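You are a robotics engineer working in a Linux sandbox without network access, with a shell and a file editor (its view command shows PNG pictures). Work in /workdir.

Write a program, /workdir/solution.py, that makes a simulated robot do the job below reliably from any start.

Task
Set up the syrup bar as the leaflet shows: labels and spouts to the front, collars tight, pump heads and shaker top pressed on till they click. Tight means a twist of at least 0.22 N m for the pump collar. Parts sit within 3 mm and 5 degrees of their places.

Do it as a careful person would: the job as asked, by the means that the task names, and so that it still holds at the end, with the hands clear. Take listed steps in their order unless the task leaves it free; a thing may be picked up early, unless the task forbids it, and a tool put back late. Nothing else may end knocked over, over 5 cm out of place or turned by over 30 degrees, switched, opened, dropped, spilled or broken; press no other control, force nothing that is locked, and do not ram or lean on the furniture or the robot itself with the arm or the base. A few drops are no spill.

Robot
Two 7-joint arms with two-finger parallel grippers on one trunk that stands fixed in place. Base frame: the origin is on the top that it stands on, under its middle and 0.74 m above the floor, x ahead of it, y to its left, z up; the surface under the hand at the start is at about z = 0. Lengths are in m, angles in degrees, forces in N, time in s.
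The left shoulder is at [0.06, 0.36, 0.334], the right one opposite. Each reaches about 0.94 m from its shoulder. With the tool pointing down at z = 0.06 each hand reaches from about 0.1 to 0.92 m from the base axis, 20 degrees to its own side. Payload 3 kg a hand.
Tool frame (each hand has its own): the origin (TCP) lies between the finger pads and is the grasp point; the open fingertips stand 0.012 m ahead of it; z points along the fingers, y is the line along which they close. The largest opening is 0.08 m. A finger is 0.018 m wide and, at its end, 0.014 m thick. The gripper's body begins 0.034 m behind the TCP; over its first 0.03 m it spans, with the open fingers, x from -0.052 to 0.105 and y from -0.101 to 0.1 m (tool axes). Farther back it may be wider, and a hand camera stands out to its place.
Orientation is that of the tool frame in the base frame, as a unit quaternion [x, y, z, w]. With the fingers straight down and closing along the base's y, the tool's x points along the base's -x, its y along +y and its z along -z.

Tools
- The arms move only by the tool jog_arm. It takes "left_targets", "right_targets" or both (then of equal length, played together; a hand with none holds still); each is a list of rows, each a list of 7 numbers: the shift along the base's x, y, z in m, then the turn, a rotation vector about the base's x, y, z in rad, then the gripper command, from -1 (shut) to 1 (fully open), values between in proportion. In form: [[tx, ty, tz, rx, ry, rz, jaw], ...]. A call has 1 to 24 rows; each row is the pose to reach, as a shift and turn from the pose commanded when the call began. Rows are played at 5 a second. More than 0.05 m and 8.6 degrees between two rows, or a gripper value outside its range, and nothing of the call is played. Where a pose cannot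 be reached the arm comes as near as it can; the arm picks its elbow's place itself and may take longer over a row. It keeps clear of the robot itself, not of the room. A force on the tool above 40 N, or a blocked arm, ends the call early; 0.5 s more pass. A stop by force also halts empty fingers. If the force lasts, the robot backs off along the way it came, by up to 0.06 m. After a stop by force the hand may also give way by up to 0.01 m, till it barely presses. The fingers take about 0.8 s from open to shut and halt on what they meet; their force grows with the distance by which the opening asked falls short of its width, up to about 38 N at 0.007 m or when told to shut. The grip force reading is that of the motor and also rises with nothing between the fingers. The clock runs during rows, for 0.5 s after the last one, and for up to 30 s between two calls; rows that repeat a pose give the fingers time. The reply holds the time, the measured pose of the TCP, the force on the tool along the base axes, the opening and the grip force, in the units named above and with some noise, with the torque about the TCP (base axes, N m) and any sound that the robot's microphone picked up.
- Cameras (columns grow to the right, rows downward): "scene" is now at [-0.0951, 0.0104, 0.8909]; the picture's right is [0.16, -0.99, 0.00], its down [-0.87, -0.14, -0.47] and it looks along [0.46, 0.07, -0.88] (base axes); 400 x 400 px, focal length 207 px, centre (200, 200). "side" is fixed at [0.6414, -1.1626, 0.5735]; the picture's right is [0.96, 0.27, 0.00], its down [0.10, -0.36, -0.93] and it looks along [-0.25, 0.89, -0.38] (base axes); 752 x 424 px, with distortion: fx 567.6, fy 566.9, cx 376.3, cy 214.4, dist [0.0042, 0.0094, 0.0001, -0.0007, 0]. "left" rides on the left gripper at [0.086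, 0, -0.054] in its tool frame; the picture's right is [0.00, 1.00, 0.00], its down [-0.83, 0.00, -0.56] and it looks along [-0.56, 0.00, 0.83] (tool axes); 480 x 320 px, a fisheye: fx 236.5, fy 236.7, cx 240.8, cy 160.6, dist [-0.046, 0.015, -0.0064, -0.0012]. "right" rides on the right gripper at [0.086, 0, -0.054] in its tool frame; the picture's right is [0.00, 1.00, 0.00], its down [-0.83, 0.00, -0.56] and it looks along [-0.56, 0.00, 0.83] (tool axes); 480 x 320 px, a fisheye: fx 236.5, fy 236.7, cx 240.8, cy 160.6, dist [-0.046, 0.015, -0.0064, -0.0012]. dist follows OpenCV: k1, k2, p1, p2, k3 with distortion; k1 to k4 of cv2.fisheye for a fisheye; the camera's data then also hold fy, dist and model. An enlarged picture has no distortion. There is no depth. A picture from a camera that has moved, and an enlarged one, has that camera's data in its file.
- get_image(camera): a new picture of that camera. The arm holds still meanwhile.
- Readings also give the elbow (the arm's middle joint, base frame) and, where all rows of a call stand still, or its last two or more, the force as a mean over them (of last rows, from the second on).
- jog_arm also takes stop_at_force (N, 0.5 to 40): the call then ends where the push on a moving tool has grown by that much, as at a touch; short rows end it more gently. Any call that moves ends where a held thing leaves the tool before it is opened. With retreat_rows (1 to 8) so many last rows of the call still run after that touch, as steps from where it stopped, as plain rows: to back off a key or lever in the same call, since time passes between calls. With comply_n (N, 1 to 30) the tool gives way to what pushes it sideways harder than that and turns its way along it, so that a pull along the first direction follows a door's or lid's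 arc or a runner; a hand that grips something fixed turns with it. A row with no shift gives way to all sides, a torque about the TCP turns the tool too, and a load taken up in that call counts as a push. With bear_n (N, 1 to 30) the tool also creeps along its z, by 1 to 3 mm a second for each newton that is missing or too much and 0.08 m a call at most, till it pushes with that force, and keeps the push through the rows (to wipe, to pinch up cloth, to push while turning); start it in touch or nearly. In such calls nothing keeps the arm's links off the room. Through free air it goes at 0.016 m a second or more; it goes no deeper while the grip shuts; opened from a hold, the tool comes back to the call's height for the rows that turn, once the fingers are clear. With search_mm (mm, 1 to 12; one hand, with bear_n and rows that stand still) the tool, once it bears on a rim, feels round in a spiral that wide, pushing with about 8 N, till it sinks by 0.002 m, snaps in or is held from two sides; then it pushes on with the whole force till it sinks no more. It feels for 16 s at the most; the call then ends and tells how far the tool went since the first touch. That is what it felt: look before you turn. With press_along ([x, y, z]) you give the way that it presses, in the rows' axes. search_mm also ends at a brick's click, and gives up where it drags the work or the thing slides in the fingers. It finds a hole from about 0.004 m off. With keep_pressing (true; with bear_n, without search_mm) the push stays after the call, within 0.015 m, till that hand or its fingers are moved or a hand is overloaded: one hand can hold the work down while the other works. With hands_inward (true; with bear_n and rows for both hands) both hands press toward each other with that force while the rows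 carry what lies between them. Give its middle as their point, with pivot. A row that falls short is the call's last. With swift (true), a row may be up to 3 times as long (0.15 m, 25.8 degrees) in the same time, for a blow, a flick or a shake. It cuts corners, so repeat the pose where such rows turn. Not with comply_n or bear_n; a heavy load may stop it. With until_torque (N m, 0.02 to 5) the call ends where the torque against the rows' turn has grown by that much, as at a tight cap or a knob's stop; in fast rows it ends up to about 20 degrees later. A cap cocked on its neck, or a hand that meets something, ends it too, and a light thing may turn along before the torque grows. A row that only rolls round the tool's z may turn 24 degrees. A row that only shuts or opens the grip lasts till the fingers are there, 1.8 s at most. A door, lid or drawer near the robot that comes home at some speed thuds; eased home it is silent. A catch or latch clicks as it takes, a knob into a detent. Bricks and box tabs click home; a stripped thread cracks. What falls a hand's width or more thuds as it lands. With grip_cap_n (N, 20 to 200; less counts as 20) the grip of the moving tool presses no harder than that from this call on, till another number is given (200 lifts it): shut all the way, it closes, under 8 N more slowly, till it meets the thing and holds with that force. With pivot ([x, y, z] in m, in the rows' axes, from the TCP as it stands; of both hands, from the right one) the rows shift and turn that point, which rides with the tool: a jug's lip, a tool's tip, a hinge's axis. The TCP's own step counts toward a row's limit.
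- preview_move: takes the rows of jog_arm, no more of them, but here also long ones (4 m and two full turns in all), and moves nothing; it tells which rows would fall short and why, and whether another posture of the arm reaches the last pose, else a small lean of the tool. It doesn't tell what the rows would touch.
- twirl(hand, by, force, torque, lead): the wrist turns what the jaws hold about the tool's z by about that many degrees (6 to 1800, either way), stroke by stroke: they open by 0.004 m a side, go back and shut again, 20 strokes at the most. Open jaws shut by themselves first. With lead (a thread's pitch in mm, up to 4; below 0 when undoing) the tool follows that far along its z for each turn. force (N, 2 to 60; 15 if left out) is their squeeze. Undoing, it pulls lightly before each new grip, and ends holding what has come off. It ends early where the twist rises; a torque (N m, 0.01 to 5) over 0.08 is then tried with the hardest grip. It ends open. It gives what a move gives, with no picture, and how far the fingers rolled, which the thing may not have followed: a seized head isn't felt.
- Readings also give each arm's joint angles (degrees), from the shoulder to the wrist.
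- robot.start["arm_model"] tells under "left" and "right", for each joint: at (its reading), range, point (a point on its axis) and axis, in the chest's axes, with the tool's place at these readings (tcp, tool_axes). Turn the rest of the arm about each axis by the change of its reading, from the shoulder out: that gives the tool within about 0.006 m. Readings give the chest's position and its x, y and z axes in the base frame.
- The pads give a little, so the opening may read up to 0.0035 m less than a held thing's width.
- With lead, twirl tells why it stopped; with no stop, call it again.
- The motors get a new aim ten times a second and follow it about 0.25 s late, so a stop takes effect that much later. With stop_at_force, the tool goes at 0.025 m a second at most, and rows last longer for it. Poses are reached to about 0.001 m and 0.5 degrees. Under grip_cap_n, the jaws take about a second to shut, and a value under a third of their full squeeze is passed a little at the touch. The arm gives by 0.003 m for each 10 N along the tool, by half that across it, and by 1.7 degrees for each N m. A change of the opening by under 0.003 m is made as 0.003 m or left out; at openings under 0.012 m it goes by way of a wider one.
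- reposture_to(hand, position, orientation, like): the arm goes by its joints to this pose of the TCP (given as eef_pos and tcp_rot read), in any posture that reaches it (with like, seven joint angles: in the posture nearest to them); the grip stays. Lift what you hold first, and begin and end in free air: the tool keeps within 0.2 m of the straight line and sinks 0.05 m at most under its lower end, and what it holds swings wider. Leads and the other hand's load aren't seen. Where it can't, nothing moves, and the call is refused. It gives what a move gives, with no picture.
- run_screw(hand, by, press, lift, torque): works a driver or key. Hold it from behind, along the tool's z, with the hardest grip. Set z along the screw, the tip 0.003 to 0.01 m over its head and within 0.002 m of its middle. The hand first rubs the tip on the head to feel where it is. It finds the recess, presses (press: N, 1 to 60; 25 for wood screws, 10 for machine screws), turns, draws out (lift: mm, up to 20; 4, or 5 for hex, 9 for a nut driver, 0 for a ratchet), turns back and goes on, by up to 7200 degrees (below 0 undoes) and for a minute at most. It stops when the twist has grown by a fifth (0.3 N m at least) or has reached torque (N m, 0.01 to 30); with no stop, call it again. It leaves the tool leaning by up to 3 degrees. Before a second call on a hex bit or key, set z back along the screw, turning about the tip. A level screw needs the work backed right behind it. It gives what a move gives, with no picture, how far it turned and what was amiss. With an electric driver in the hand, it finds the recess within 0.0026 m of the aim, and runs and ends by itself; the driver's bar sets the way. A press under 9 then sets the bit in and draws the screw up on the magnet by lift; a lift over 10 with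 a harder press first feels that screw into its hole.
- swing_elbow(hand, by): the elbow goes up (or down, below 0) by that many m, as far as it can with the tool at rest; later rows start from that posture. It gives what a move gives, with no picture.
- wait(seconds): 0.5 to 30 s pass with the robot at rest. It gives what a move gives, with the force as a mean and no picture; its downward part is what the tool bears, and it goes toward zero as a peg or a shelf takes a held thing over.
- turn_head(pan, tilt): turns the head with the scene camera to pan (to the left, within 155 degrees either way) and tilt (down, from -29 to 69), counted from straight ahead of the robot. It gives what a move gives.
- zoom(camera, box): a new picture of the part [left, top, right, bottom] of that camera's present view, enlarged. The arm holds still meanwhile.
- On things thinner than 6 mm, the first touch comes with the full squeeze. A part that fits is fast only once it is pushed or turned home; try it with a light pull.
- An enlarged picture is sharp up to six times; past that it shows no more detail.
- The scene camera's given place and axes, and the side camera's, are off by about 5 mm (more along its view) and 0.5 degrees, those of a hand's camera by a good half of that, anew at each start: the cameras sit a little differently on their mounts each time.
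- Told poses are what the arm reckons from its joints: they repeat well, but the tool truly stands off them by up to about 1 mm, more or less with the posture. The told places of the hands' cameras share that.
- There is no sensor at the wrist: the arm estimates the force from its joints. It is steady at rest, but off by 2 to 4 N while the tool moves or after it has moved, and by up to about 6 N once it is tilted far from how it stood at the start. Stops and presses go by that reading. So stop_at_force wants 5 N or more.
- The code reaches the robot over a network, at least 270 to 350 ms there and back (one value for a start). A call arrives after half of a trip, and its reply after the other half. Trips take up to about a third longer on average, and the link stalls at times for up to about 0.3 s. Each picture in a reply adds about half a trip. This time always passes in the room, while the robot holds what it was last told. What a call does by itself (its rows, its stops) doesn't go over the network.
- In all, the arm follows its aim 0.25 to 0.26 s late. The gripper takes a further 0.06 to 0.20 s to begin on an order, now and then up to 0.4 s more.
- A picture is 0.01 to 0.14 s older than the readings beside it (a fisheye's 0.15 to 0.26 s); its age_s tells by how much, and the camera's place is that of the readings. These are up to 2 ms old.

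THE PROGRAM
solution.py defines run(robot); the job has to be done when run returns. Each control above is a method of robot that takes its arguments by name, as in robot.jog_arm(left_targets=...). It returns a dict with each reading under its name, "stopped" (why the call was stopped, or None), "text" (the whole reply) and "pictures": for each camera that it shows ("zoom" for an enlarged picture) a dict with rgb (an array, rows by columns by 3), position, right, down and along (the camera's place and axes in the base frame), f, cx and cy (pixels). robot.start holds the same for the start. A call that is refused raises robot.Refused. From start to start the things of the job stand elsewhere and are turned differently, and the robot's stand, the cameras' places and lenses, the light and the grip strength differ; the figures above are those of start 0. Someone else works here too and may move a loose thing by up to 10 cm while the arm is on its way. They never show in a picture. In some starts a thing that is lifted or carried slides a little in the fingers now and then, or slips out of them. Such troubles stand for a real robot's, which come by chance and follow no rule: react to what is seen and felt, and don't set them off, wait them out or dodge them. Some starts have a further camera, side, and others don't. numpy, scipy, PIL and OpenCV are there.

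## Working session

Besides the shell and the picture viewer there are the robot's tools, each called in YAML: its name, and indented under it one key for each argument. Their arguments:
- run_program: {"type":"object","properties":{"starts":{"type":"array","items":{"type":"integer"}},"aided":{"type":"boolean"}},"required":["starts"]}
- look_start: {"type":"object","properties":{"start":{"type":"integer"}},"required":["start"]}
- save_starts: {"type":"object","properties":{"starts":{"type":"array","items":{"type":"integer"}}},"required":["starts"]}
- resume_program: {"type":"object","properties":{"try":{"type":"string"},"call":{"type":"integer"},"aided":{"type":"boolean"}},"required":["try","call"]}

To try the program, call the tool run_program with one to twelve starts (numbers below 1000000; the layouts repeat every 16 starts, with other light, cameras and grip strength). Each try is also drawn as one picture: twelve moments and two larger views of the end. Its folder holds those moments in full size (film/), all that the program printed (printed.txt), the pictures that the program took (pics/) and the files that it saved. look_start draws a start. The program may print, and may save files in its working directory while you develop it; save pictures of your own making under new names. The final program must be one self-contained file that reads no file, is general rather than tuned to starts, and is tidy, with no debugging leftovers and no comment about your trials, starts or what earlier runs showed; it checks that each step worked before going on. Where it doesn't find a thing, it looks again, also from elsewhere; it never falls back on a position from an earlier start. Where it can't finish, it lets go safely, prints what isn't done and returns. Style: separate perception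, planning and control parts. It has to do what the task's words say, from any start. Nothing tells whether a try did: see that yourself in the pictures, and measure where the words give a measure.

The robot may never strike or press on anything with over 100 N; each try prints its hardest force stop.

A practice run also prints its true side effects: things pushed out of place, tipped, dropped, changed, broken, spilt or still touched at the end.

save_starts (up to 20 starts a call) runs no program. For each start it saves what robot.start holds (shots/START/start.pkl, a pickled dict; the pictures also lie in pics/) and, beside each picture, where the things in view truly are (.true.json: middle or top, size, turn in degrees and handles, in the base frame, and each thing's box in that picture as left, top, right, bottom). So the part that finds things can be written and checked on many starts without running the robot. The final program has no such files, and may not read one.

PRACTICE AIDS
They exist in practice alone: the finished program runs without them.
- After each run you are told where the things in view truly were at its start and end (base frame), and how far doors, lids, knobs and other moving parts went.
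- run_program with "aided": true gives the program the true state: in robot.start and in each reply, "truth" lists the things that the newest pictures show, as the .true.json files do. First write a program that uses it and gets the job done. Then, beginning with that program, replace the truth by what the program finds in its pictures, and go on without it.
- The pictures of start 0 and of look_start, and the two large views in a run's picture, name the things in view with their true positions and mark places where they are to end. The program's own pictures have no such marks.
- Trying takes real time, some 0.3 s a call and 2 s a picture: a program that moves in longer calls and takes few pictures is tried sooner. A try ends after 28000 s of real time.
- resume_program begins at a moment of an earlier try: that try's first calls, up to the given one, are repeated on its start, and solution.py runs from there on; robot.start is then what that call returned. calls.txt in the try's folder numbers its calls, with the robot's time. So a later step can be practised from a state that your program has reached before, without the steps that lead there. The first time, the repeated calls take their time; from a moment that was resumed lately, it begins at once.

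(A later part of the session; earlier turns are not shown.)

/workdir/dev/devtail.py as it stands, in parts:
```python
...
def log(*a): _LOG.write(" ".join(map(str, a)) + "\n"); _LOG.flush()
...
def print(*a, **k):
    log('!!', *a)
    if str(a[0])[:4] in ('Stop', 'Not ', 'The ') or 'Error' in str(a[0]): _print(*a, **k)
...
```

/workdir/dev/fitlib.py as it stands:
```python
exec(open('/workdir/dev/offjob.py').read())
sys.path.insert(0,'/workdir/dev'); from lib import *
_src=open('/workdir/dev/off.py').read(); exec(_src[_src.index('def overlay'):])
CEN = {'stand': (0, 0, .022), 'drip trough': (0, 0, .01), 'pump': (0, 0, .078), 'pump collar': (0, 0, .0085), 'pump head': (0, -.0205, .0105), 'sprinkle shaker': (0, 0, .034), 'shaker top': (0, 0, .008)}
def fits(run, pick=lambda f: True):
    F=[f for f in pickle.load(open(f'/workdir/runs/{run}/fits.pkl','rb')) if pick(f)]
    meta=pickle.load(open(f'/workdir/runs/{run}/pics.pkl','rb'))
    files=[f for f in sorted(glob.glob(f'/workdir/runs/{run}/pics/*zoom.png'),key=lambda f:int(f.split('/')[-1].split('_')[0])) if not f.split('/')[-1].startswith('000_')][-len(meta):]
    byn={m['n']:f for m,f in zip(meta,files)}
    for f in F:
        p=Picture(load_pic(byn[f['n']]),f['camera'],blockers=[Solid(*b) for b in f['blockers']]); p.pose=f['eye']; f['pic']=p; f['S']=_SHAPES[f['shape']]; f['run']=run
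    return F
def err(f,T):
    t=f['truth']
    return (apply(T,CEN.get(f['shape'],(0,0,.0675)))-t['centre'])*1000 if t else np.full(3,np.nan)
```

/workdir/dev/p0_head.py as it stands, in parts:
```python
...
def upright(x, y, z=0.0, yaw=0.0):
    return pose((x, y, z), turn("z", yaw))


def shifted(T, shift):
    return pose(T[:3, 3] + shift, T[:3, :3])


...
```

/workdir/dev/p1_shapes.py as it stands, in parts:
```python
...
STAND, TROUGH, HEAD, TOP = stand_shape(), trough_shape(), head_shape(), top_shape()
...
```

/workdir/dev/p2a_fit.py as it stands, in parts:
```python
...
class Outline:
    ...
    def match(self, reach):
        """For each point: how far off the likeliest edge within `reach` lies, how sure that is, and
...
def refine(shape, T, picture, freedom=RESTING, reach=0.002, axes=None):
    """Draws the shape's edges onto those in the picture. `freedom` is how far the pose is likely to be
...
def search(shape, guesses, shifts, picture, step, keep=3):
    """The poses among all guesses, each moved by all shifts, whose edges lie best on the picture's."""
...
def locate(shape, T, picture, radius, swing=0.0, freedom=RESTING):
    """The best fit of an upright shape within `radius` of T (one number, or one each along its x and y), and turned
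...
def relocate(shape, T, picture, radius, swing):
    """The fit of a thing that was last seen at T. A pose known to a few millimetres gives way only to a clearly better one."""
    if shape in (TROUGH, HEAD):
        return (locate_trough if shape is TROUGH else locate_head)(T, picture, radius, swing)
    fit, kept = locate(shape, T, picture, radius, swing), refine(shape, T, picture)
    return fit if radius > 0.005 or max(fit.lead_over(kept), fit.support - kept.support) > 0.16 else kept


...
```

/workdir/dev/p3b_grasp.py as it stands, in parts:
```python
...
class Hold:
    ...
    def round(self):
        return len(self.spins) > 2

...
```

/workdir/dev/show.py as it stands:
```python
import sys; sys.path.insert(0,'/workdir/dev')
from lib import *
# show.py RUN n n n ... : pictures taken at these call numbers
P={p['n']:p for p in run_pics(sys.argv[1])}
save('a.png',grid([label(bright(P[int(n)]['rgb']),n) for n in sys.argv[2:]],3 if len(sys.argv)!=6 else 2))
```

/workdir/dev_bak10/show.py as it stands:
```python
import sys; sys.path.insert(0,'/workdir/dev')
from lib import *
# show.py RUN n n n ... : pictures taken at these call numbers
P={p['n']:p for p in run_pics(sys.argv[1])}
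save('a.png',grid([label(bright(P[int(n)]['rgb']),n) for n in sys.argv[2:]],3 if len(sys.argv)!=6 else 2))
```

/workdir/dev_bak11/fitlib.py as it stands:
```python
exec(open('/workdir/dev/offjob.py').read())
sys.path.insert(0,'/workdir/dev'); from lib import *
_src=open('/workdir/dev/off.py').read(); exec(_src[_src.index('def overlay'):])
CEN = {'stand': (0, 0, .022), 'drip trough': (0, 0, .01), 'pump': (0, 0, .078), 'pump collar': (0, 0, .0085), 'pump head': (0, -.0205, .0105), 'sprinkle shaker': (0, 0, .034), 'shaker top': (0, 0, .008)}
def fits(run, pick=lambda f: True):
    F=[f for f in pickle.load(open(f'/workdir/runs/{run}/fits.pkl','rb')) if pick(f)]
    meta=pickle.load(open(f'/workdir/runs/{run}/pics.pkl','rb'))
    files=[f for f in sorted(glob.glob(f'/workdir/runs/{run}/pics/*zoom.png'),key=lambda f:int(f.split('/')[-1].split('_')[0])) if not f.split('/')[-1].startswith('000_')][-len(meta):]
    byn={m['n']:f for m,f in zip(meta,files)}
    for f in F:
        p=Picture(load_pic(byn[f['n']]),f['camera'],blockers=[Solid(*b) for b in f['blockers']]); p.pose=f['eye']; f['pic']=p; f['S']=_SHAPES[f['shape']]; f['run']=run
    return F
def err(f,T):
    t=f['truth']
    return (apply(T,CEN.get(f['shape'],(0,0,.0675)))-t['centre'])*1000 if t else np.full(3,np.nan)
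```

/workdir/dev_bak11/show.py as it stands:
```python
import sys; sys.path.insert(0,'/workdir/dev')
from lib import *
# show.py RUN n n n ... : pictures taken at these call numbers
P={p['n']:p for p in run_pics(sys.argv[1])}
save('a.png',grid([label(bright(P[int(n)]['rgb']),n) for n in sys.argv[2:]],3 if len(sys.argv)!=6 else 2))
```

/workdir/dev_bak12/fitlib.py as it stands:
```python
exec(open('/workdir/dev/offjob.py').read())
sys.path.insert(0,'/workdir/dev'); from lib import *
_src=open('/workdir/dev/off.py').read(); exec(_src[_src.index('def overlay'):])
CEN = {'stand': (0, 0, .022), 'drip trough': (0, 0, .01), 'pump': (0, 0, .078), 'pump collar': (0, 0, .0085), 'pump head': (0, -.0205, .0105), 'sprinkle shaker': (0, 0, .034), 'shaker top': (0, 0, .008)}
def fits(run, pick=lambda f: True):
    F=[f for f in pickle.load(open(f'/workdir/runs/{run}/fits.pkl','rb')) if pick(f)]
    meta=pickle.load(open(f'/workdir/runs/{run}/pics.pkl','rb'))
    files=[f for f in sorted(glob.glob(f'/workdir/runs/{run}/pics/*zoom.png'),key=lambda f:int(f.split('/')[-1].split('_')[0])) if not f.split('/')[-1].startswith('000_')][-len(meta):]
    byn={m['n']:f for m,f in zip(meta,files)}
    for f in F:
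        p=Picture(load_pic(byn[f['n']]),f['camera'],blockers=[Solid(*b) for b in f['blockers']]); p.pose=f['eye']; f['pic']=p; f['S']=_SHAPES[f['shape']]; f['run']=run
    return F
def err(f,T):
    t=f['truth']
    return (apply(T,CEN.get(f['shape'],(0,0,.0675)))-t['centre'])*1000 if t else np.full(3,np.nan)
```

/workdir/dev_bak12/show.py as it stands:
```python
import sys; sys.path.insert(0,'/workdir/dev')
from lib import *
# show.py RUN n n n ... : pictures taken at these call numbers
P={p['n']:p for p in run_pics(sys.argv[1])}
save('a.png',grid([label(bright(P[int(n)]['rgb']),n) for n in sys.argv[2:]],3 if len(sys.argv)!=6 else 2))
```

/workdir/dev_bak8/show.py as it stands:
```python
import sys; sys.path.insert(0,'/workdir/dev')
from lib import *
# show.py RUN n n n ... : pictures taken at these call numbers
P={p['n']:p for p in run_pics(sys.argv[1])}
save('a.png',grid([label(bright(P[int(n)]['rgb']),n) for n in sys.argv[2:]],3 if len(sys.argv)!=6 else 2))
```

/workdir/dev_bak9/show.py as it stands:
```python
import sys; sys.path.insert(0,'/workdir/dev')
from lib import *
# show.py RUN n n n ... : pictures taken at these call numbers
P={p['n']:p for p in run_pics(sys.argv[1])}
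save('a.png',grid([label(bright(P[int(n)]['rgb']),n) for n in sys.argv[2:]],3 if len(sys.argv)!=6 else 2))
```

```bash
cd /workdir; export OMP_NUM_THREADS=1 OPENBLAS_NUM_THREADS=1; W=190 dev/ctx 042_start215 '#127 measure' 0 52; python3 dev/show.py 042_start215 94 96 99 142 145 $(grep -A60 '#145 measure' runs/042_start215/log.txt | grep 'measure drip' | head -1 | sed -E 's/.*#([0-9]+).*/\1/')
```

```text
 #127 measure drip trough 0.54 165 moved [ 0.4 0. -0.1] 0.1 ERR [ 0.8 -1.5 -0.1] yaw 0.2 tilt 0.0/0
#136 jog r d=[ 0.4 -0.2 0. ] j=-0.55 n=1 p [0.1621 0.2273 0.0219] F [0.2 0.8 0.1] w 0.0178 0.0 
#137 jog r d=[0. 0. 0.] j=-1.00 n=1 p [0.1629 0.2273 0.0222] F [0.0 1.0 -1.1] w 0.0027 27.7 
#138 jog r d=[ 0. 0. 60.] j=-1.00 n=4 p [0.1625 0.2259 0.0816] F [-0.2 -0.7 -3.4] w 0.0027 27.0 
#139 rep r p [0.1621 0.2265 0.2117] F [0.2 -0.9 -2.8] w 0.0027 27.0 dq 1 
#140 rep r p [0.3401 0.2003 0.1324] F [0.5 -0.9 -3.7] w 0.0027 26.3 dq 1 
#141 rep r p [0.3393 0.2001 0.073] F [0.1 -0.8 -2.0] w 0.0027 26.8 dq 1 
 #142 in hand 0.47 114 [ 0.3 -1.4 0.7] [-0.1 0.1 -0.3] ERR [ 3.4 -2.8 0.4] yaw 0.2 tilt 0.1/1 | before ERR [ 2. -2.8 1.1] yaw -0.1 tilt 0.1/1
 #142 measure stand 0.53 257 moved [ 2.2 -3.1 -0.3] 0.0 ERR [ 5.6 0. -0.3] yaw 0.9 tilt 0.1/0
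#143 jog r d=[ 0.7 -3. 0.7] j=-1.00 n=1 p [0.3403 0.1976 0.0733] F [0.0 0.7 -2.6] w 0.0027 27.1 
#144 jog {F8} r d=[ 0. 0. -25.] j=-1.00 n=2 p [0.3405 0.1974 0.0487] F [1.0 0.4 -2.6] w 0.0027 26.7 
 #145 in hand 0.53 114 [-0.1 -0.3 -0.1] [0. 0.1 0.1] ERR [ 2.9 -1.7 -0.8] yaw 0.7 tilt 0.3/1 | before ERR [ 2.6 -1.7 -0.9] yaw 0.8 tilt 0.2/1
 #145 measure stand 0.38 296 moved [ 0.8 1.9 -0.3] -0.1 ERR [ 6.3 2. -0.3] yaw 0.8 tilt 0.1/0
#146 jog r d=[ 0.6 2. -0.1] j=-1.00 n=1 p [0.341 0.1993 0.0479] F [-0.1 0.0 -1.6] w 0.0027 27.1 
#147 jog {F8} r d=[ 0. 0. -1.] j=-1.00 n=1 p [0.3409 0.1992 0.047] F [-0.1 0.5 -1.3] w 0.0027 27.1 
#148 jog r d=[0. 0.2 0.3] j=-1.00 n=1 p [0.3408 0.1994 0.0478] F [-0.4 0.1 -1.5] w 0.0027 26.9 
#149 jog r d=[ 0.1 0. -0.2] j=-1.00 n=1 p [0.3408 0.1997 0.0473] F [0.7 0.9 -2.1] w 0.0027 27.3 
#150 jog r d=[ 0.1 -0.1 0.1] j=-1.00 n=1 p [0.3408 0.1997 0.0473] F [0.8 1.1 -2.0] w 0.0027 26.8 
#151 jog r d=[ 0.1 -0.1 0.1] j=-1.00 n=1 p [0.3406 0.1999 0.048] F [0.1 -0.9 -2.3] w 0.0027 27.2 
#152 jog r d=[ 0.2 -0.3 -0.3] j=-1.00 n=1 p [0.3417 0.1998 0.0475] F [0.5 0.3 -2.1] w 0.0027 26.5 
#153 jog {F7} r d=[ 0. 0. -16.2] j=-1.00 n=9 p [0.3419 0.1997 0.044] F [-0.2 -0.1 -0.6] w 0.0027 26.7 stopped in row 5: FORCE
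#154 jog {F11} r d=[ 0. 0. -15.1] j=-1.00 n=8 p [0.3421 0.1996 0.0438] F [0.7 -0.9 -0.3] w 0.0029 27.3 stopped in row 5: FORCE
#155 jog {bear_n: 12 search_mm: 4} r d=[0. 0. 0.] j=-1.00 n=3 p [0.3409 0.1968 0.0392] F [1.0 -1.5 2.4] w 0.0029 27.0 the right tool went since the first touch: [-0.0003 -0.0025 -0.0046] | s
#156 jog r d=[0. 0. 0.] j=-0.55 n=1 p [0.3408 0.1967 0.0394] F [1.9 -0.3 -0.8] w 0.0178 0.0 
#157 jog r d=[ -6.7 -18.4 67.2] j=-0.55 n=4 p [0.3338 0.1784 0.1058] F [0.2 0.6 -2.0] w 0.0178 0.1 
 #158 measure drip trough 0.43 221 moved [-0.8 -0. 0. ] -0.3 ERR [ 1.6 0.5 -3. ] yaw 0.0 tilt 0.0/9
 done drip trough [(drip trough [0.36 0.199 0.029] -89.0 9)]
== cake batter flask
CHECKPOINT 158 cpu 137 real 575
#159 rep r p [0.3336 0.1788 0.1659] F [1.4 -0.9 -1.7] w 0.0178 0.0 dq 0 
#160 rep r p [0.5811 0.1553 0.2011] F [-0.5 0.7 -1.6] w 0.0178 0.0 dq 1 
 #161 measure cake batter flask 0.59 212 moved [-0.7 -0. 0.2] 0.1 ERR [-0.5 -0.9 -0.3] yaw -0.3 tilt 0.0/0
#162 rep r p [0.5806 0.1558 0.2627] F [-0.1 0.2 -1.1] w 0.0178 0.1 dq 0 
#163 rep r p [0.506 0.1831 0.1979] F [1.3 -0.1 -0.6] w 0.0178 0.1 dq 2 
#164 jog r d=[0. 0. 0.] j=0.25 n=1 p [0.5054 0.1835 0.1982] F [1.2 0.0 -0.7] w 0.0498 0.1 
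 #165 measure cake batter flask 0.61 210 moved [1.1 0.3 0.2] -0.9 ERR [ 0.6 -0.6 -0.3] yaw -1.2 tilt 0.1/0
#166 jog r d=[ 1.1 0.3 -20. ] r0.9 j=0.25 n=2 p [0.5063 0.1834 0.1776] F [-0.4 0.8 0.0] w 0.0498 0.0 
#167 jog {F10} r d=[ 0. 0. -50.] j=0.25 n=3 p [0.5069 0.1835 0.1276] F [0.5 -0.5 -0.7] w 0.0498 0.0 
 #168 measure cake batter flask 0.5 210 moved [-0.2 0.6 0.2] -0.8 ERR [ 0.5 -0.1 -0.3] yaw -2.0 tilt 0.0/0
```

View /workdir/v/a.png

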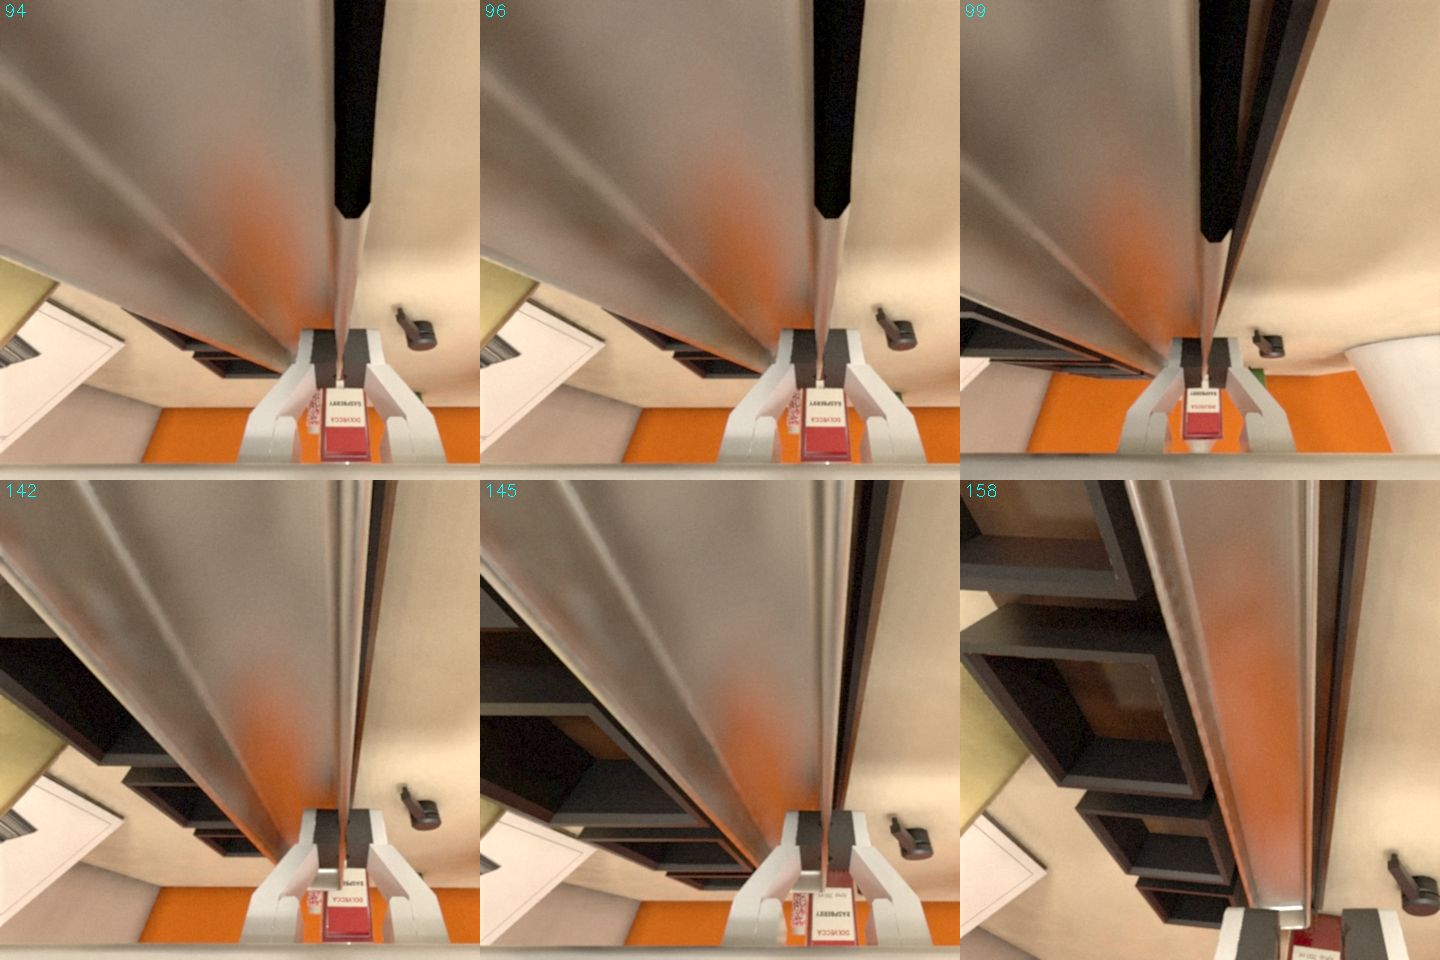

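```bash
cd /workdir; export OMP_NUM_THREADS=1 OPENBLAS_NUM_THREADS=1; cat > /tmp/t2.py <<'EOF'
import glob,re,numpy as np
for d in sorted(d for p in ('036','038','039','041','042') for d in glob.glob(f'/workdir/runs/{p}_start*')):
    try: L=open(d+'/log.txt').read()
    except: continue
    if '== cake' not in L: continue
    cal={m[1][0]:np.array(m[2].split(),float)[:2] for m in re.finditer(r'calibrated (left|right) ERR \[(.*?)\]',L)}
    S=L[L.index('== drip trough'):L.index('== cake')].split('\n'); out=[]; h='l'; ih=None
    for l in S:
        m=re.match(r'#\d+ (jog_arm|reposture_to).*?\b([lr]) +(d=|t )',l)
        if m: h=m[2]
        m=re.search(r'in hand ([\d.]+) (\d+).*?ERR \[(.*?)\] yaw (\S+) tilt (\S+)',l)
        if m: ih=np.array(m[3].split(),float); tl=m[5]; iy=float(m[4])
        m=re.search(r'measure stand ([\d.]+) (\d+).*?ERR \[(.*?)\] yaw (\S+)',l)
        if m:
            e=np.array(m[3].split(),float)[:2]; out.append(f"{m[1]}/{m[2]} d{(e-cal[h]).round(1).tolist()} rel{(e-ih[:2]).round(1).tolist()} y{float(m[4])-iy:.1f}".replace(' ','').replace('d[',' d[').replace('rel',' r').replace('y',' y'))
        if 'search_mm' in l: out.append('SPIRAL')
        if l.startswith('!!'): out.append('!'+l[-18:])
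        m=re.search(r'measure drip trough ([\d.]+)',l)
        if m: last=m[1]
    print(d[-12:].replace('_start',':'),h,' | '.join(out),'chk',last)
EOF
python3 /tmp/t2.py | cut -c1-260
```

```text
036:144 r 0.73/286 d[0.3,0.0] r[-0.2,-0.2] y-0.5 | 0.72/284 d[0.6,0.1] r[-0.3,0.1] y0.0 chk 0.55
036:145 l 0.78/343 d[-1.2,0.4] r[-1.0,0.7] y-0.3 | 0.84/283 d[-0.7,0.4] r[0.6,1.3] y0.2 chk 0.64
036:146 r !s not where it was | 0.69/209 d[0.2,-0.4] r[-0.4,0.9] y0.4 | 0.64/250 d[0.4,-0.1] r[-0.5,0.4] y0.4 chk 0.64
036:147 r 0.74/307 d[-0.6,0.2] r[0.7,0.9] y0.5 | 0.72/291 d[-0.4,0.1] r[0.0,0.5] y1.2 chk 0.7
036:148 r 0.75/293 d[0.1,0.2] r[0.6,1.2] y-0.1 | 0.79/292 d[-0.6,0.0] r[0.0,0.5] y0.0 chk 0.64
036:150 r 0.81/293 d[1.4,0.6] r[0.3,0.5] y0.0 | 0.8/327 d[1.5,0.8] r[0.4,0.6] y-0.1 chk 0.64
036:151 r 0.75/190 d[-0.4,-0.2] r[-0.4,-1.8] y0.1 | 0.6/257 d[-0.4,-0.6] r[-0.8,-2.8] y-0.1 chk 0.71
036:152 r 0.73/275 d[0.2,-0.3] r[-0.1,0.6] y-0.3 | 0.76/310 d[0.3,-0.4] r[0.1,0.0] y-0.2 chk 0.61
036:153 l 0.68/295 d[0.0,0.2] r[0.0,1.0] y-0.1 | 0.69/268 d[0.2,-0.2] r[0.4,0.6] y0.2 chk 0.6
036:154 r 0.73/281 d[0.0,0.5] r[-0.3,0.7] y-0.8 | 0.74/294 d[0.1,0.6] r[0.4,0.4] y-0.6 chk 0.56
036:155 l 0.74/277 d[0.2,0.6] r[-0.2,2.5] y-0.2 | 0.8/280 d[0.3,0.4] r[-0.3,1.5] y-0.2 chk 0.5
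038:156 l 0.73/285 d[-0.9,-0.1] r[-1.0,0.1] y-0.4 | 0.77/302 d[-0.6,0.2] r[-0.6,0.9] y0.3 chk 0.61
038:157 l 0.66/291 d[-0.5,0.0] r[-0.2,-0.6] y0.5 | 0.68/298 d[0.5,0.1] r[0.2,0.1] y0.3 chk 0.63
038:158 l 0.71/372 d[0.9,0.3] r[0.4,-0.7] y0.3 | 0.74/328 d[1.0,0.0] r[0.6,-1.6] y0.3 chk 0.63
038:159 r 0.83/274 d[0.7,0.1] r[0.4,-1.9] y-0.1 | 0.77/292 d[0.5,0.3] r[-0.4,-0.7] y0.0 chk 0.65
038:163 l 0.8/282 d[-0.6,-0.4] r[0.3,1.4] y0.1 | 0.75/334 d[-0.5,-0.4] r[0.8,1.6] y-0.1 chk 0.65
038:165 l 0.71/315 d[0.4,0.6] r[-0.4,1.1] y-0.5 | 0.69/300 d[1.1,0.5] r[-0.1,0.4] y0.3 chk 0.6
038:167 r !id not get through | !s not where it was | 0.72/336 d[0.1,-0.2] r[-1.0,-1.8] y0.0 | 0.63/303 d[0.2,-1.1] r[-0.2,-1.8] y0.4 chk 0.67
038:168 r 0.8/257 d[-0.3,-0.2] r[-0.2,-0.3] y-0.1 | 0.74/296 d[-0.7,0.3] r[0.6,-0.7] y-0.3 chk 0.69
038:173 l 0.55/294 d[0.2,-1.6] r[-0.6,1.6] y0.5 | 0.55/279 d[1.3,-3.2] r[1.1,-0.3] y0.7 chk 0.67
038:174 l 0.6/305 d[0.1,-0.2] r[1.4,0.4] y1.1 | 0.55/290 d[-0.7,0.1] r[0.7,0.5] y0.2 chk 0.55
038:175 r 0.63/280 d[0.3,0.4] r[-0.7,2.0] y0.4 | 0.61/308 d[0.6,0.1] r[-0.7,1.5] y0.0 chk 0.49
039:176 r 0.63/316 d[0.2,-0.4] r[0.2,0.0] y0.3 | 0.76/328 d[0.1,-0.2] r[-0.5,0.0] y-0.2 chk 0.58
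039:177 l 0.75/292 d[-0.2,-0.4] r[0.8,0.6] y0.4 | 0.75/285 d[0.3,-0.6] r[1.0,1.3] y0.8 | SPIRAL chk 0.61
039:178 r 0.74/308 d[-0.2,-0.5] r[-1.1,0.0] y0.8 | 0.79/318 d[-0.2,-0.5] r[-0.1,0.2] y0.6 chk 0.62
039:179 l 0.64/268 d[-0.4,-0.2] r[-1.1,1.1] y1.0 | 0.54/282 d[-0.5,-1.9] r[-0.7,0.3] y0.4 chk 0.49
039:180 l !id not get through | 0.67/358 d[-0.7,0.3] r[-1.5,0.1] y-0.3 | 0.73/333 d[-0.3,0.7] r[-1.6,0.7] y-0.1 chk 0.71
039:181 l 0.78/306 d[-0.3,0.9] r[-0.1,1.0] y-0.2 | 0.75/297 d[0.1,0.8] r[0.2,1.3] y0.0 chk 0.64
039:182 l 0.77/348 d[-0.2,0.2] r[-2.3,0.6] y-0.8 | 0.76/337 d[0.4,0.0] r[-1.2,0.8] y-0.7 chk 0.67
039:183 r 0.78/170 d[0.0,0.0] r[-0.2,-3.5] y0.0 | 0.71/242 d[0.1,-0.1] r[-1.1,-2.8] y1.2 | SPIRAL chk 0.61
039:188 l 0.8/315 d[-0.3,-0.3] r[-2.4,0.5] y-0.4 | 0.84/266 d[0.3,-0.3] r[-0.1,0.7] y-0.5 chk 0.68
039:189 l 0.56/298 d[1.8,-0.1] r[2.6,-0.1] y-0.3 | 0.62/284 d[2.6,-0.2] r[3.3,-0.1] y0.8 | SPIRAL chk 0.65
041:184 r 0.66/342 d[0.5,0.9] r[0.0,0.9] y-0.3 | 0.66/330 d[0.6,0.9] r[0.0,0.7] y-0.5 chk 0.56
041:185 r !id not get through | !s not where it was | 0.77/360 d[0.7,-0.2] r[0.4,0.8] y-0.6 | 0.74/320 d[0.5,-0.1] r[0.7,0.8] y-0.2 chk 0.7
041:186 r 0.77/282 d[-0.6,-0.9] r[0.0,-1.5] y-0.7 | 0.8/310 d[-0.9,-1.0] r[-0.1,-2.1] y-0.1 chk 0.59
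041:187 l 0.83/323 d[0.3,-0.2] r[-0.8,-2.1] y-0.2 | 0.72/307 d[0.5,-0.4] r[-0.7,-2.2] y0.3 chk 0.52
041:190 l 0.87/291 d[-0.1,-0.3] r[0.2,0.2] y-0.2 | 0.88/274 d[0.1,-0.3] r[0.6,0.9] y-0.5 chk 0.58
041:191 r 0.69/288 d[-0.4,0.7] r[-2.2,1.5] y0.7 | 0.84/284 d[-0.1,0.0] r[0.4,1.1] y-0.2 chk 0.68
041:195 l !id not get through | !s not where it was | 0.7/297 d[-0.4,0.0] r[0.2,0.2] y1.1 | 0.61/316 d[-0.5,-1.0] r[0.0,-0.8] y1.2 chk 0.55
041:197 l 0.79/300 d[-0.9,-3.0] r[-0.3,-1.1] y0.1 | 0.79/283 d[-0.6,-2.7] r[0.3,-0.8] y0.3 chk 0.65
041:198 r 0.78/346 d[-0.1,0.2] r[-0.4,-0.2] y-0.6 | 0.79/333 d[0.0,-0.1] r[-0.6,-0.8] y0.1 chk 0.67
041:205 l 0.7/313 d[0.3,0.2] r[-0.4,0.7] y1.3 | 0.8/277 d[0.1,0.4] r[0.1,0.0] y1.0 chk 0.64
042:208 l 0.73/311 d[-0.5,0.2] r[-0.1,0.2] y0.1 | 0.64/303 d[-0.3,-0.3] r[-0.1,-0.8] y0.1 chk 0.64
042:209 l 0.78/323 d[-0.3,-0.2] r[0.1,-0.1] y-0.2 | 0.82/283 d[0.1,0.3] r[1.3,1.2] y-0.1 | SPIRAL chk 0.54
042:210 r 0.54/263 d[0.3,1.1] r[0.7,1.9] y-0.1 | 0.77/292 d[0.3,0.1] r[0.1,0.9] y0.0 | SPIRAL chk 0.53
042:211 l 0.68/336 d[-0.3,-1.0] r[0.0,-1.4] y-0.1 | 0.78/300 d[0.1,-0.7] r[0.0,-1.9] y-0.3 chk 0.63
042:212 l 0.71/270 d[-0.6,0.5] r[0.0,-1.1] y0.6 | 0.77/268 d[-0.3,-0.1] r[0.6,-1.8] y0.7 | SPIRAL chk 0.66
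042:213 l 0.84/311 d[1.0,-0.6] r[-0.2,0.3] y-0.9 | 0.85/305 d[1.0,-0.6] r[-0.4,-1.0] y-0.5 chk 0.61
042:214 r 0.72/331 d[0.3,-0.1] r[-0.9,-0.2] y0.4 | 0.75/283 d[0.5,0.1] r[1.0,0.2] y-0.5 | SPIRAL chk 0.47
042:215 r 0.31/209 d[-0.8,0.7] r[-0.1,0.5] y-0.7 | !s not where it was | 0.49/78 d[1.8,0.8] r[0.9,-1.2] y2.3 | 0.6/190 d[3.4,4.0] r[3.1,2.4] y2.5 | SPIRAL | !ugh does not go in | 0.53/257 d[4.6,0.9] r[2.2,2.8] y0.7 | 0.38/296 d[5.3,2.9] r[3.4,3.7] y0.1 | SPIRA
042:216 r 0.84/285 d[0.2,0.1] r[0.3,1.3] y-0.3 | 0.81/305 d[0.0,-0.2] r[0.3,1.7] y-0.2 chk 0.64
042:217 r 0.78/271 d[0.3,-0.3] r[-0.4,-0.4] y0.0 | 0.82/286 d[0.2,-0.4] r[-0.5,0.0] y0.2 chk 0.56
```

```bash
cd /workdir; export OMP_NUM_THREADS=1 OPENBLAS_NUM_THREADS=1; grep -n "TROUGH\b\|TROUGH_" dev/p1_shapes.py | head; sed -n '/^TROUGH = /,/^[A-Z]* = /p;/^STAND = /,/^[A-Z]* = /p' dev/p1_shapes.py | head -50; cat > /tmp/t1.py <<'EOF'
exec(open('/workdir/dev/fitlib.py').read())
run='042_start215'
meta={m['n']:m for m in pickle.load(open(f'/workdir/runs/{run}/pics.pkl','rb'))}
R=lambda n:Rotation.from_quat(meta[n]['right_tcp_rot'])
print('tool turn 145->158',np.degrees((R(158)*R(145).inv()).as_rotvec()).round(1))
for f in fits(run, lambda f: f['n'] in (94,96,99,142,145) and f['shape']=='stand'):
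    T=f['T']; T=upright(*T[:3,3],-np.pi/2); e=err(f,T); T0=shifted(T, np.r_[(np.array([1,-.9])-e[:2])/1000,0])
    b=relocate(STAND,T0,f['pic'],*f['args']); k=refine(STAND,T0,f['pic']); c=locate(STAND,T0,f['pic'],*f['args'])
    print(f['n'],'old',err(f,f['fit']).round(1),round(f['support'],2),'new',err(f,b.pose).round(1),round(b.support,2),'kept',err(f,k.pose).round(1),round(k.support,2),'locate',err(f,c.pose).round(1),round(c.support,2),len(c.sure))
EOF
python3 /tmp/t1.py
```

```text
117:RING_X, TROUGH_X, TROUGH_Y = 0.152, -0.038, -0.0335
122:    rim, bed = (span(TROUGH_X, 0.15), span(TROUGH_Y, 0.025)), (span(TROUGH_X, 0.146), span(TROUGH_Y, 0.021))
207:STAND, TROUGH, HEAD, TOP = stand_shape(), trough_shape(), head_shape(), top_shape()
tool turn 145->158 [ 0.5 -5.7  0.6]
94 old [ 0.2 -0.2 -0.1] 0.31 new [ 0.2 -0.1 -0.1] 0.3 kept [ 0.2 -0.1 -0.1] 0.3 locate [ 0.1  0.3 -0.1] 0.3 209
96 old [ 2.8 -0.1 -0.2] 0.49 new [ 2.9  0.  -0.2] 0.49 kept [ 2.9  0.  -0.2] 0.49 locate [ 2.9  2.9 -0.2] 0.5 80
99 old [ 4.4  3.1 -0.1] 0.6 new [ 1.6  3.2 -0.1] 0.56 kept [ 1.6  3.2 -0.1] 0.56 locate [ 4.7  2.9 -0.1] 0.61 190
142 old [ 5.6  0.  -0.3] 0.53 new [ 0.4  0.3 -0. ] 0.47 kept [ 0.4  0.3 -0. ] 0.47 locate [ 1.  -0.9  0.2] 0.47 248
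145 old [ 6.3  2.  -0.3] 0.38 new [0.6 1.4 0.1] 0.46 kept [0.6 1.4 0.1] 0.46 locate [0.6 1.5 0.1] 0.46 286
```

```bash
cd /workdir; export OMP_NUM_THREADS=1 OPENBLAS_NUM_THREADS=1; sed -n 112,150p dev/p1_shapes.py; sed -n 190,379p dev/p3b_grasp.py
```

```text
    return replace(shape, lid=shape.points[:, 2].max(), symmetry=2 * np.pi * (shape.kind is HEAD))


FLOOR_Z = 0.016
POCKET_X, POCKET_Y = (-0.152, -0.076, 0.0, 0.076), 0.0255
RING_X, TROUGH_X, TROUGH_Y = 0.152, -0.038, -0.0335


def stand_shape():
    plate = span(0, 0.1948), span(0, 0.0623)
    rim, bed = (span(TROUGH_X, 0.15), span(TROUGH_Y, 0.025)), (span(TROUGH_X, 0.146), span(TROUGH_Y, 0.021))
    creases = rectangle(*plate, FLOOR_Z - 0.0003, 0.005, 0.003) + rectangle(*plate, 0.0003, 0.005, 0.003)
    creases += rectangle(*rim, 0.022, 0.008) + rectangle(*bed, 0.022, 0.008) + rectangle(*bed, FLOOR_Z, 0.008)
    creases += [circle(0.0276, 0.036, 36, RING_X, POCKET_Y), circle(0.0247, 0.036, 36, RING_X, POCKET_Y),
                circle(0.0276, FLOOR_Z, 24, RING_X, POCKET_Y)]
    opaque = [box(*plate, (0.001, FLOOR_Z - 0.001)), cylinder(0.0276, (0.01, 0.036), RING_X, POCKET_Y)] + walls(*rim, (0.01, 0.022), 0.004)
    for x in POCKET_X:
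        for half, z, spacing in ((0.031, 0.044, 0.005), (0.028, 0.044, 0.005), (0.031, FLOOR_Z, 0.008), (0.026, FLOOR_Z, 0.008)):
            creases += rectangle(span(x, half), span(POCKET_Y, half), z, spacing)
        opaque += walls(span(x, 0.031), span(POCKET_Y, 0.031), (0.01, 0.044), 0.003)
    bulk = [box(*plate, (0, 0.022)), box((-0.183, 0.107), span(POCKET_Y, 0.031), (0, 0.044)),
            cylinder(0.028, (0, 0.036), RING_X, POCKET_Y)]
    return Shape("stand", creases, opaque, bulk, lid=FLOOR_Z, symmetry=2 * np.pi)


def flask_shape(name):
    top, foot, core = span(0, 0.0245), span(0, 0.025), span(0, 0.0232)
    creases = rectangle(top, top, 0.103, 0.002, 0.004) + rectangle(foot, foot, 0.001, 0.004, 0.005)
    creases += [circle(0.014, 0.1343, 20), circle(0.0107, 0.134, 14), circle(0.023, 0.1028, 28)]
    barrels = [(0.014, 0.117, 0.134, 0, 0)] + [(0.005, 0.004, 0.098, x, y) for x in span(0, 0.02) for y in span(0, 0.02)]
    opaque = [box(core, core, (0.001, 0.103)), cylinder(0.0135, (0.1, 0.133))]
    return Shape(name, creases, opaque, [box(top, top, (0, 0.103)), cylinder(0.015, (0.1, 0.135))], barrels, 0.103, np.pi / 2)


def round_shape(name, steps, rings, lid):
    """A turned part from its steps (radius, z0, z1) and its visible rings (radius, z)."""
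    solids = [cylinder(radius, (z0, z1)) for radius, z0, z1 in steps]
    creases = [circle(radius, z, int(16 + 1800 * radius)) for radius, z in rings]
    return Shape(name, creases, solids, solids, [(*step, 0, 0) for step in steps], lid)
    HEAD: [Hold(0.004, 0.069, 0.08, (0.0, np.pi), (0.0,), at=(0.0, -0.0205)),
           Hold(0.006, 0.008, 0.03, HOLDS[HEAD].headings[:2], (0.0,), TILTS + (-50 * DEG,), (0.0, 15 * DEG, -15 * DEG), (0.0, -0.049))],
    TOP: [replace(HOLDS[TOP], tilts=TILTS[4:], short=0.008)]}


def lying_hold(shape, x, floor, width=None, lift=0.04):
    """A hold across a fallen part, with the hand leaning so far that it can turn the part up close to the table."""
    low, high = shape.points[:, 1].min(), shape.points[:, 1].max()
    width = width or high - low
    return Hold(floor, width, min(width + 0.018, 0.08), (0.0, np.pi), (0.0,) if shape.symmetry else tuple(SPINS),
                tuple(np.radians([0, 15, 25, 30, -15, -30, -45, -60])), at=(x, (low + high) / 2), lift=lift, max_lean=np.pi)


LYING_HOLDS = {PUMP: (-0.039, 0.002, 0.012, 0.14), SHAKER: (-0.012, 0.008), COLLAR: (-0.004, 0.004), TOP: (-0.003, 0.004),
               HEAD: (-0.0035, 0.0015), **{flask: (-0.03, 0.018) for flask in FLASKS}}
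HOLDS.update({shape: lying_hold(shape, *LYING_HOLDS[kind]) for kind, shapes in FALLEN.items() for shape in shapes})
MAKESHIFTS.update({shape: [Hold(0.003, np.ptp(shape.points[:, 0]), 0.046, HOLDS[HEAD].headings[:2], (0.0,))]
                   for shape in FALLEN[HEAD] + FALLEN[COLLAR][:1] + FALLEN[TOP][:1]})
MAKESHIFTS[LYING_PUMP] = [replace(HOLDS[LYING_PUMP], at=(x, 0.0), width=width, opening=0.036 + 1.5 * width,
                                  skews=tuple(np.radians([0, 25, -25, 50, -50]))) for x, width in ((0.0, 0.018), (0.055, 0.006))]
MAKESHIFTS[LYING_PUMP].append(Hold(0.0228, 0.0015, 0.016, HOLDS[HEAD].headings[:2], (0.0,), at=(-0.0157, 0.0), lift=0.14, max_lean=np.pi))


@dataclass
class Load:
    """A thing in a hand, with its pose `held` in the tool's frame and the pose `source` that it was taken from. After
    so many `tries` at a site it is put by. Once `jolted`, it may have swung between the pads."""
    thing: Thing
    hold: Hold
    held: np.ndarray
    source: np.ndarray = None
    tries: int = 2
    jolted: bool = False

    @property
    def grip(self):
        return inverse(self.held)

    def balls(self):
        """Balls on the tool that cover the thing."""
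        rows = []
        for solid in moved(self.thing.shape.bulk, self.held):
            half = np.add(solid.half, (solid.radius, solid.radius, 0))
            axis = half.argmax()
            radius = max(0.008, solid.radius if solid.radius and axis == 2 else np.linalg.norm(np.delete(half, axis)))
            end = max(0.0, half[axis] - 0.6 * radius)
            rows += [(8, *apply(solid.frame, along * np.eye(3)[axis]), radius) for along in np.linspace(-end, end, int(1.5 * end / radius) + 2)]
        return np.array(rows)


def turned_poses(poses):
    return [T @ upright(0, 0, 0, spin) for T in poses for spin in SPINS]


def view_pose(point, heading, tilt, distance):
    """The tool pose from which the hand camera looks straight at the point."""
    tool = tool_pose((0, 0, 0), heading, tilt)
    return shifted(tool, point - apply(tool @ CAMERA_ON_TOOL, distance * UP))


@dataclass
class Reach:
    """A hand goes along `path` from `posture`, while the other arm rests at `park`, within `space`."""
    cost: float
    hand: str
    path: list
    posture: np.ndarray
    park: np.ndarray
    space: Space


def cheapest_first(reaches):
    return sorted(reaches, key=lambda reach: reach.cost)


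class Planner:
    """Chooses hands, grips and postures. `body` tells how the arms stand now; reaches like the `failed` ones are shunned."""

    def __init__(self, body, room):
        self.body, self.room, self.failed = body, room, []

    def space(self, hand, other_posture, without=(), **load):
        arms = self.body.arms
        return Space(arms[hand], self.room.solids(without), arms[OTHER[hand]], other_posture, **load)

    def parks(self, hand):
        """The postures high above the table in which an arm can rest clear of the walls."""
        space = self.space(hand, PARKS[OTHER[hand]][0])
        return [q for q in PARKS[hand] if min(space.clearances(q)) > 0.005] or PARKS[hand][:1]

    def reaches(self, hand, paths, opening=0.08, without=(), near=None):
        """The ways of going along any of the paths, the best first."""
        near = self.body.posture(hand) if near is None else near
        crowded = any(apart(path[0], self.body.arms[OTHER[hand]].base) < 0.35 for path in paths[:1])
        found = []
        for rank, park in enumerate(self.parks(OTHER[hand])[:3] if crowded else PARKS[OTHER[hand]][:1]):
            space = self.space(hand, park, without, opening=opening)
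            for path in paths:
                handicap = 0.5 * (rank > 0) + 3 * sum(old.hand == hand and np.abs(old.path[0] - path[0]).max() < 0.1 for old in self.failed)
                found += [Reach(cost + handicap, hand, path, q, park, space) for cost, q in space.best_postures(path, near)[:2]]
            if any(reach.cost < 2.2 for reach in found):
                break
        return cheapest_first(found)

    def change_cost(self, hand):
        """What it costs to use this hand if the other one has to be parked first."""
        return 0.8 * (not any(self.body.is_at(OTHER[hand], park) for park in PARKS[OTHER[hand]]))

    def views(self, point, headings, distance, hands=HANDS, without=(), tilts=TILTS[:5]):
        """Reaches from which a hand camera has a free view of the point, the best first."""
        found, blockers = [], self.room.blockers(without)
        for tilt in tilts:
            if any(reach.cost < 1.5 + 3 * abs(tilt) for reach in found):
                continue
            tools = [view_pose(point, heading, tilt, distance) for heading in headings]
            paths = [[T] for T in tools if not hidden(point[None], (T @ CAMERA_ON_TOOL)[:3, 3], blockers)[0]]
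            for hand in hands if paths else ():
                for reach in self.reaches(hand, paths):
                    shadow = arm_shadow(self.body.arms[hand], reach.posture, 5) + arm_shadow(self.body.arms[OTHER[hand]], reach.park)
                    if not hidden(point[None], (reach.path[0] @ CAMERA_ON_TOOL)[:3, 3], shadow)[0]:
                        found.append(replace(reach, cost=reach.cost + 3 * abs(tilt) + self.change_cost(hand)))
        return cheapest_first(found)

    def pickings(self, hand, load):
        grasps = [load.thing.pose @ upright(0, 0, 0, spin) @ load.grip for spin in load.hold.spins]
        grasps = [pose(T[:3, 3], turn("z", skew) @ T[:3, :3]) for T in grasps for skew in load.hold.skews]
        return self.reaches(hand, [[backed(T, STANDOFF), T, raised(T, load.hold.lift)] for T in grasps], load.hold.opening)

    def placings(self, hand, load, targets, height, near=None):
        grasps = [T for T in (target @ load.grip for target in targets) if T[2, 2] < -np.cos(MOST_TILT)]
        without = [load.thing] + (self.room.all(PUMP) if load.thing.shape is COLLAR else [])
        return self.reaches(hand, [[raised(T, height), T, backed(T, STANDOFF)] for T in grasps], load.hold.opening, without, near)

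    def carrying(self, hand, other_posture, load):
        return self.space(hand, other_posture, [load.thing], opening=load.hold.width, load=load.balls(), max_lean=load.hold.max_lean)

    def connects(self, load, picking, placing):
        lifted = self.body.arms[picking.hand].follow(picking.posture[None], picking.path)[0][-1, 0]
        return self.carrying(picking.hand, placing.park, load).way(lifted, placing.posture) is not None

    def choices(self, thing, holds):
        """(handicap, hand, load) for each way of holding the thing, the most natural first."""
        found = []
        for hold in holds:
            for tilt in hold.tilts:
                for rank, grip in enumerate(hold.grips(tilt)):
                    awkwardness = (4 * (abs(tilt) + max(hold.skews)) + 0.2 * (rank // 2) * (thing.shape is HEAD)
                                   + 1.5 * (hold.at != holds[0].at or hold.short > 0))
                    found += [(awkwardness + self.change_cost(hand), hand, Load(thing, hold, inverse(grip))) for hand in HANDS]
        return sorted(found, key=lambda choice: choice[0])

    def transfer(self, thing, holds, targets, height, limit=np.inf):
        """The best (load, pickings) that cost less than `limit` for taking the thing to one of the target poses, or None."""
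        best = None
        for handicap, hand, load in self.choices(thing, holds):
            picks = self.pickings(hand, load) if handicap + 1 < limit else []
            if picks and handicap + picks[0].cost < limit:
                for place in self.placings(hand, load, targets, height, picks[0].posture)[:3]:
                    cost = handicap + picks[0].cost + place.cost
                    if cost < limit and self.connects(load, picks[0], place):
                        best, limit = (load, picks), cost
        return best

    def within_reach(self, thing, holds):
        return any(self.pickings(hand, load) for _, hand, load in self.choices(thing, holds))

    def free_spots(self, thing, shape, shunned):
        """Upright poses where the thing can stand in this shape, the roomiest first: for a pump in its rack, else on the
        bare table between the arms and well away from the solids `shunned`."""
        if shape is PUMP:
            holes = [rack.pose @ upright(x, 0, RACKED_Z) for rack in self.room.all(RACK) for x in RACK_HOLES]
            return [T for T in holes if all(apart(T, pump.pose) > 0.02 for pump in self.room.all(PUMP) if pump is not thing)]
        points = lattice(np.arange(0.18, 0.56, 0.02), self.room.area[1, 1] - np.arange(0.16, 1.15, 0.02), [0.01])
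        bases = [cylinder(0.2, (0, 0.3), *arm.base[:2, 3]) for arm in self.body.arms.values()]
        room = distances(self.room.bulk([thing]) + bases, points).min(1) - shape.radius
        merit = np.minimum(room, 0.07) - 0.06 * np.linalg.norm(points[:, :2] - (0.3, 0), axis=1)
        spots = []
        for k in np.argsort(-merit):
            if room[k] > 0.02 and all(np.linalg.norm(points[k, :2] - spot[:2, 3]) > 0.07 for spot in spots):
                spots.append(upright(*points[k, :2]))
        return [spot for spot in spots if not shunned or distances(shunned, spot[:3, 3]).min() > ELBOW_ROOM]

    def rests(self, thing, shunned=()):
        """For each of the best free spots, the poses in which the thing can be put by there. A fallen part is turned up
        for choice, or else laid elsewhere with its foot away from the robot."""
        fallen = isinstance(thing.shape, Fallen)
        for spot in self.free_spots(thing, thing.shape.righted, shunned)[:5] if fallen else ():
            yield [T @ thing.shape.risen for T in turned_poses([spot])]
        for spot in [spot for spot in self.free_spots(thing, thing.shape, shunned) if not fallen or apart(spot, thing.pose) > 0.04][:3]:
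            yield [T for T in turned_poses([spot]) if not fallen or T[:3, 0] @ unit(spot[:3, 3]) > 0.6]
```

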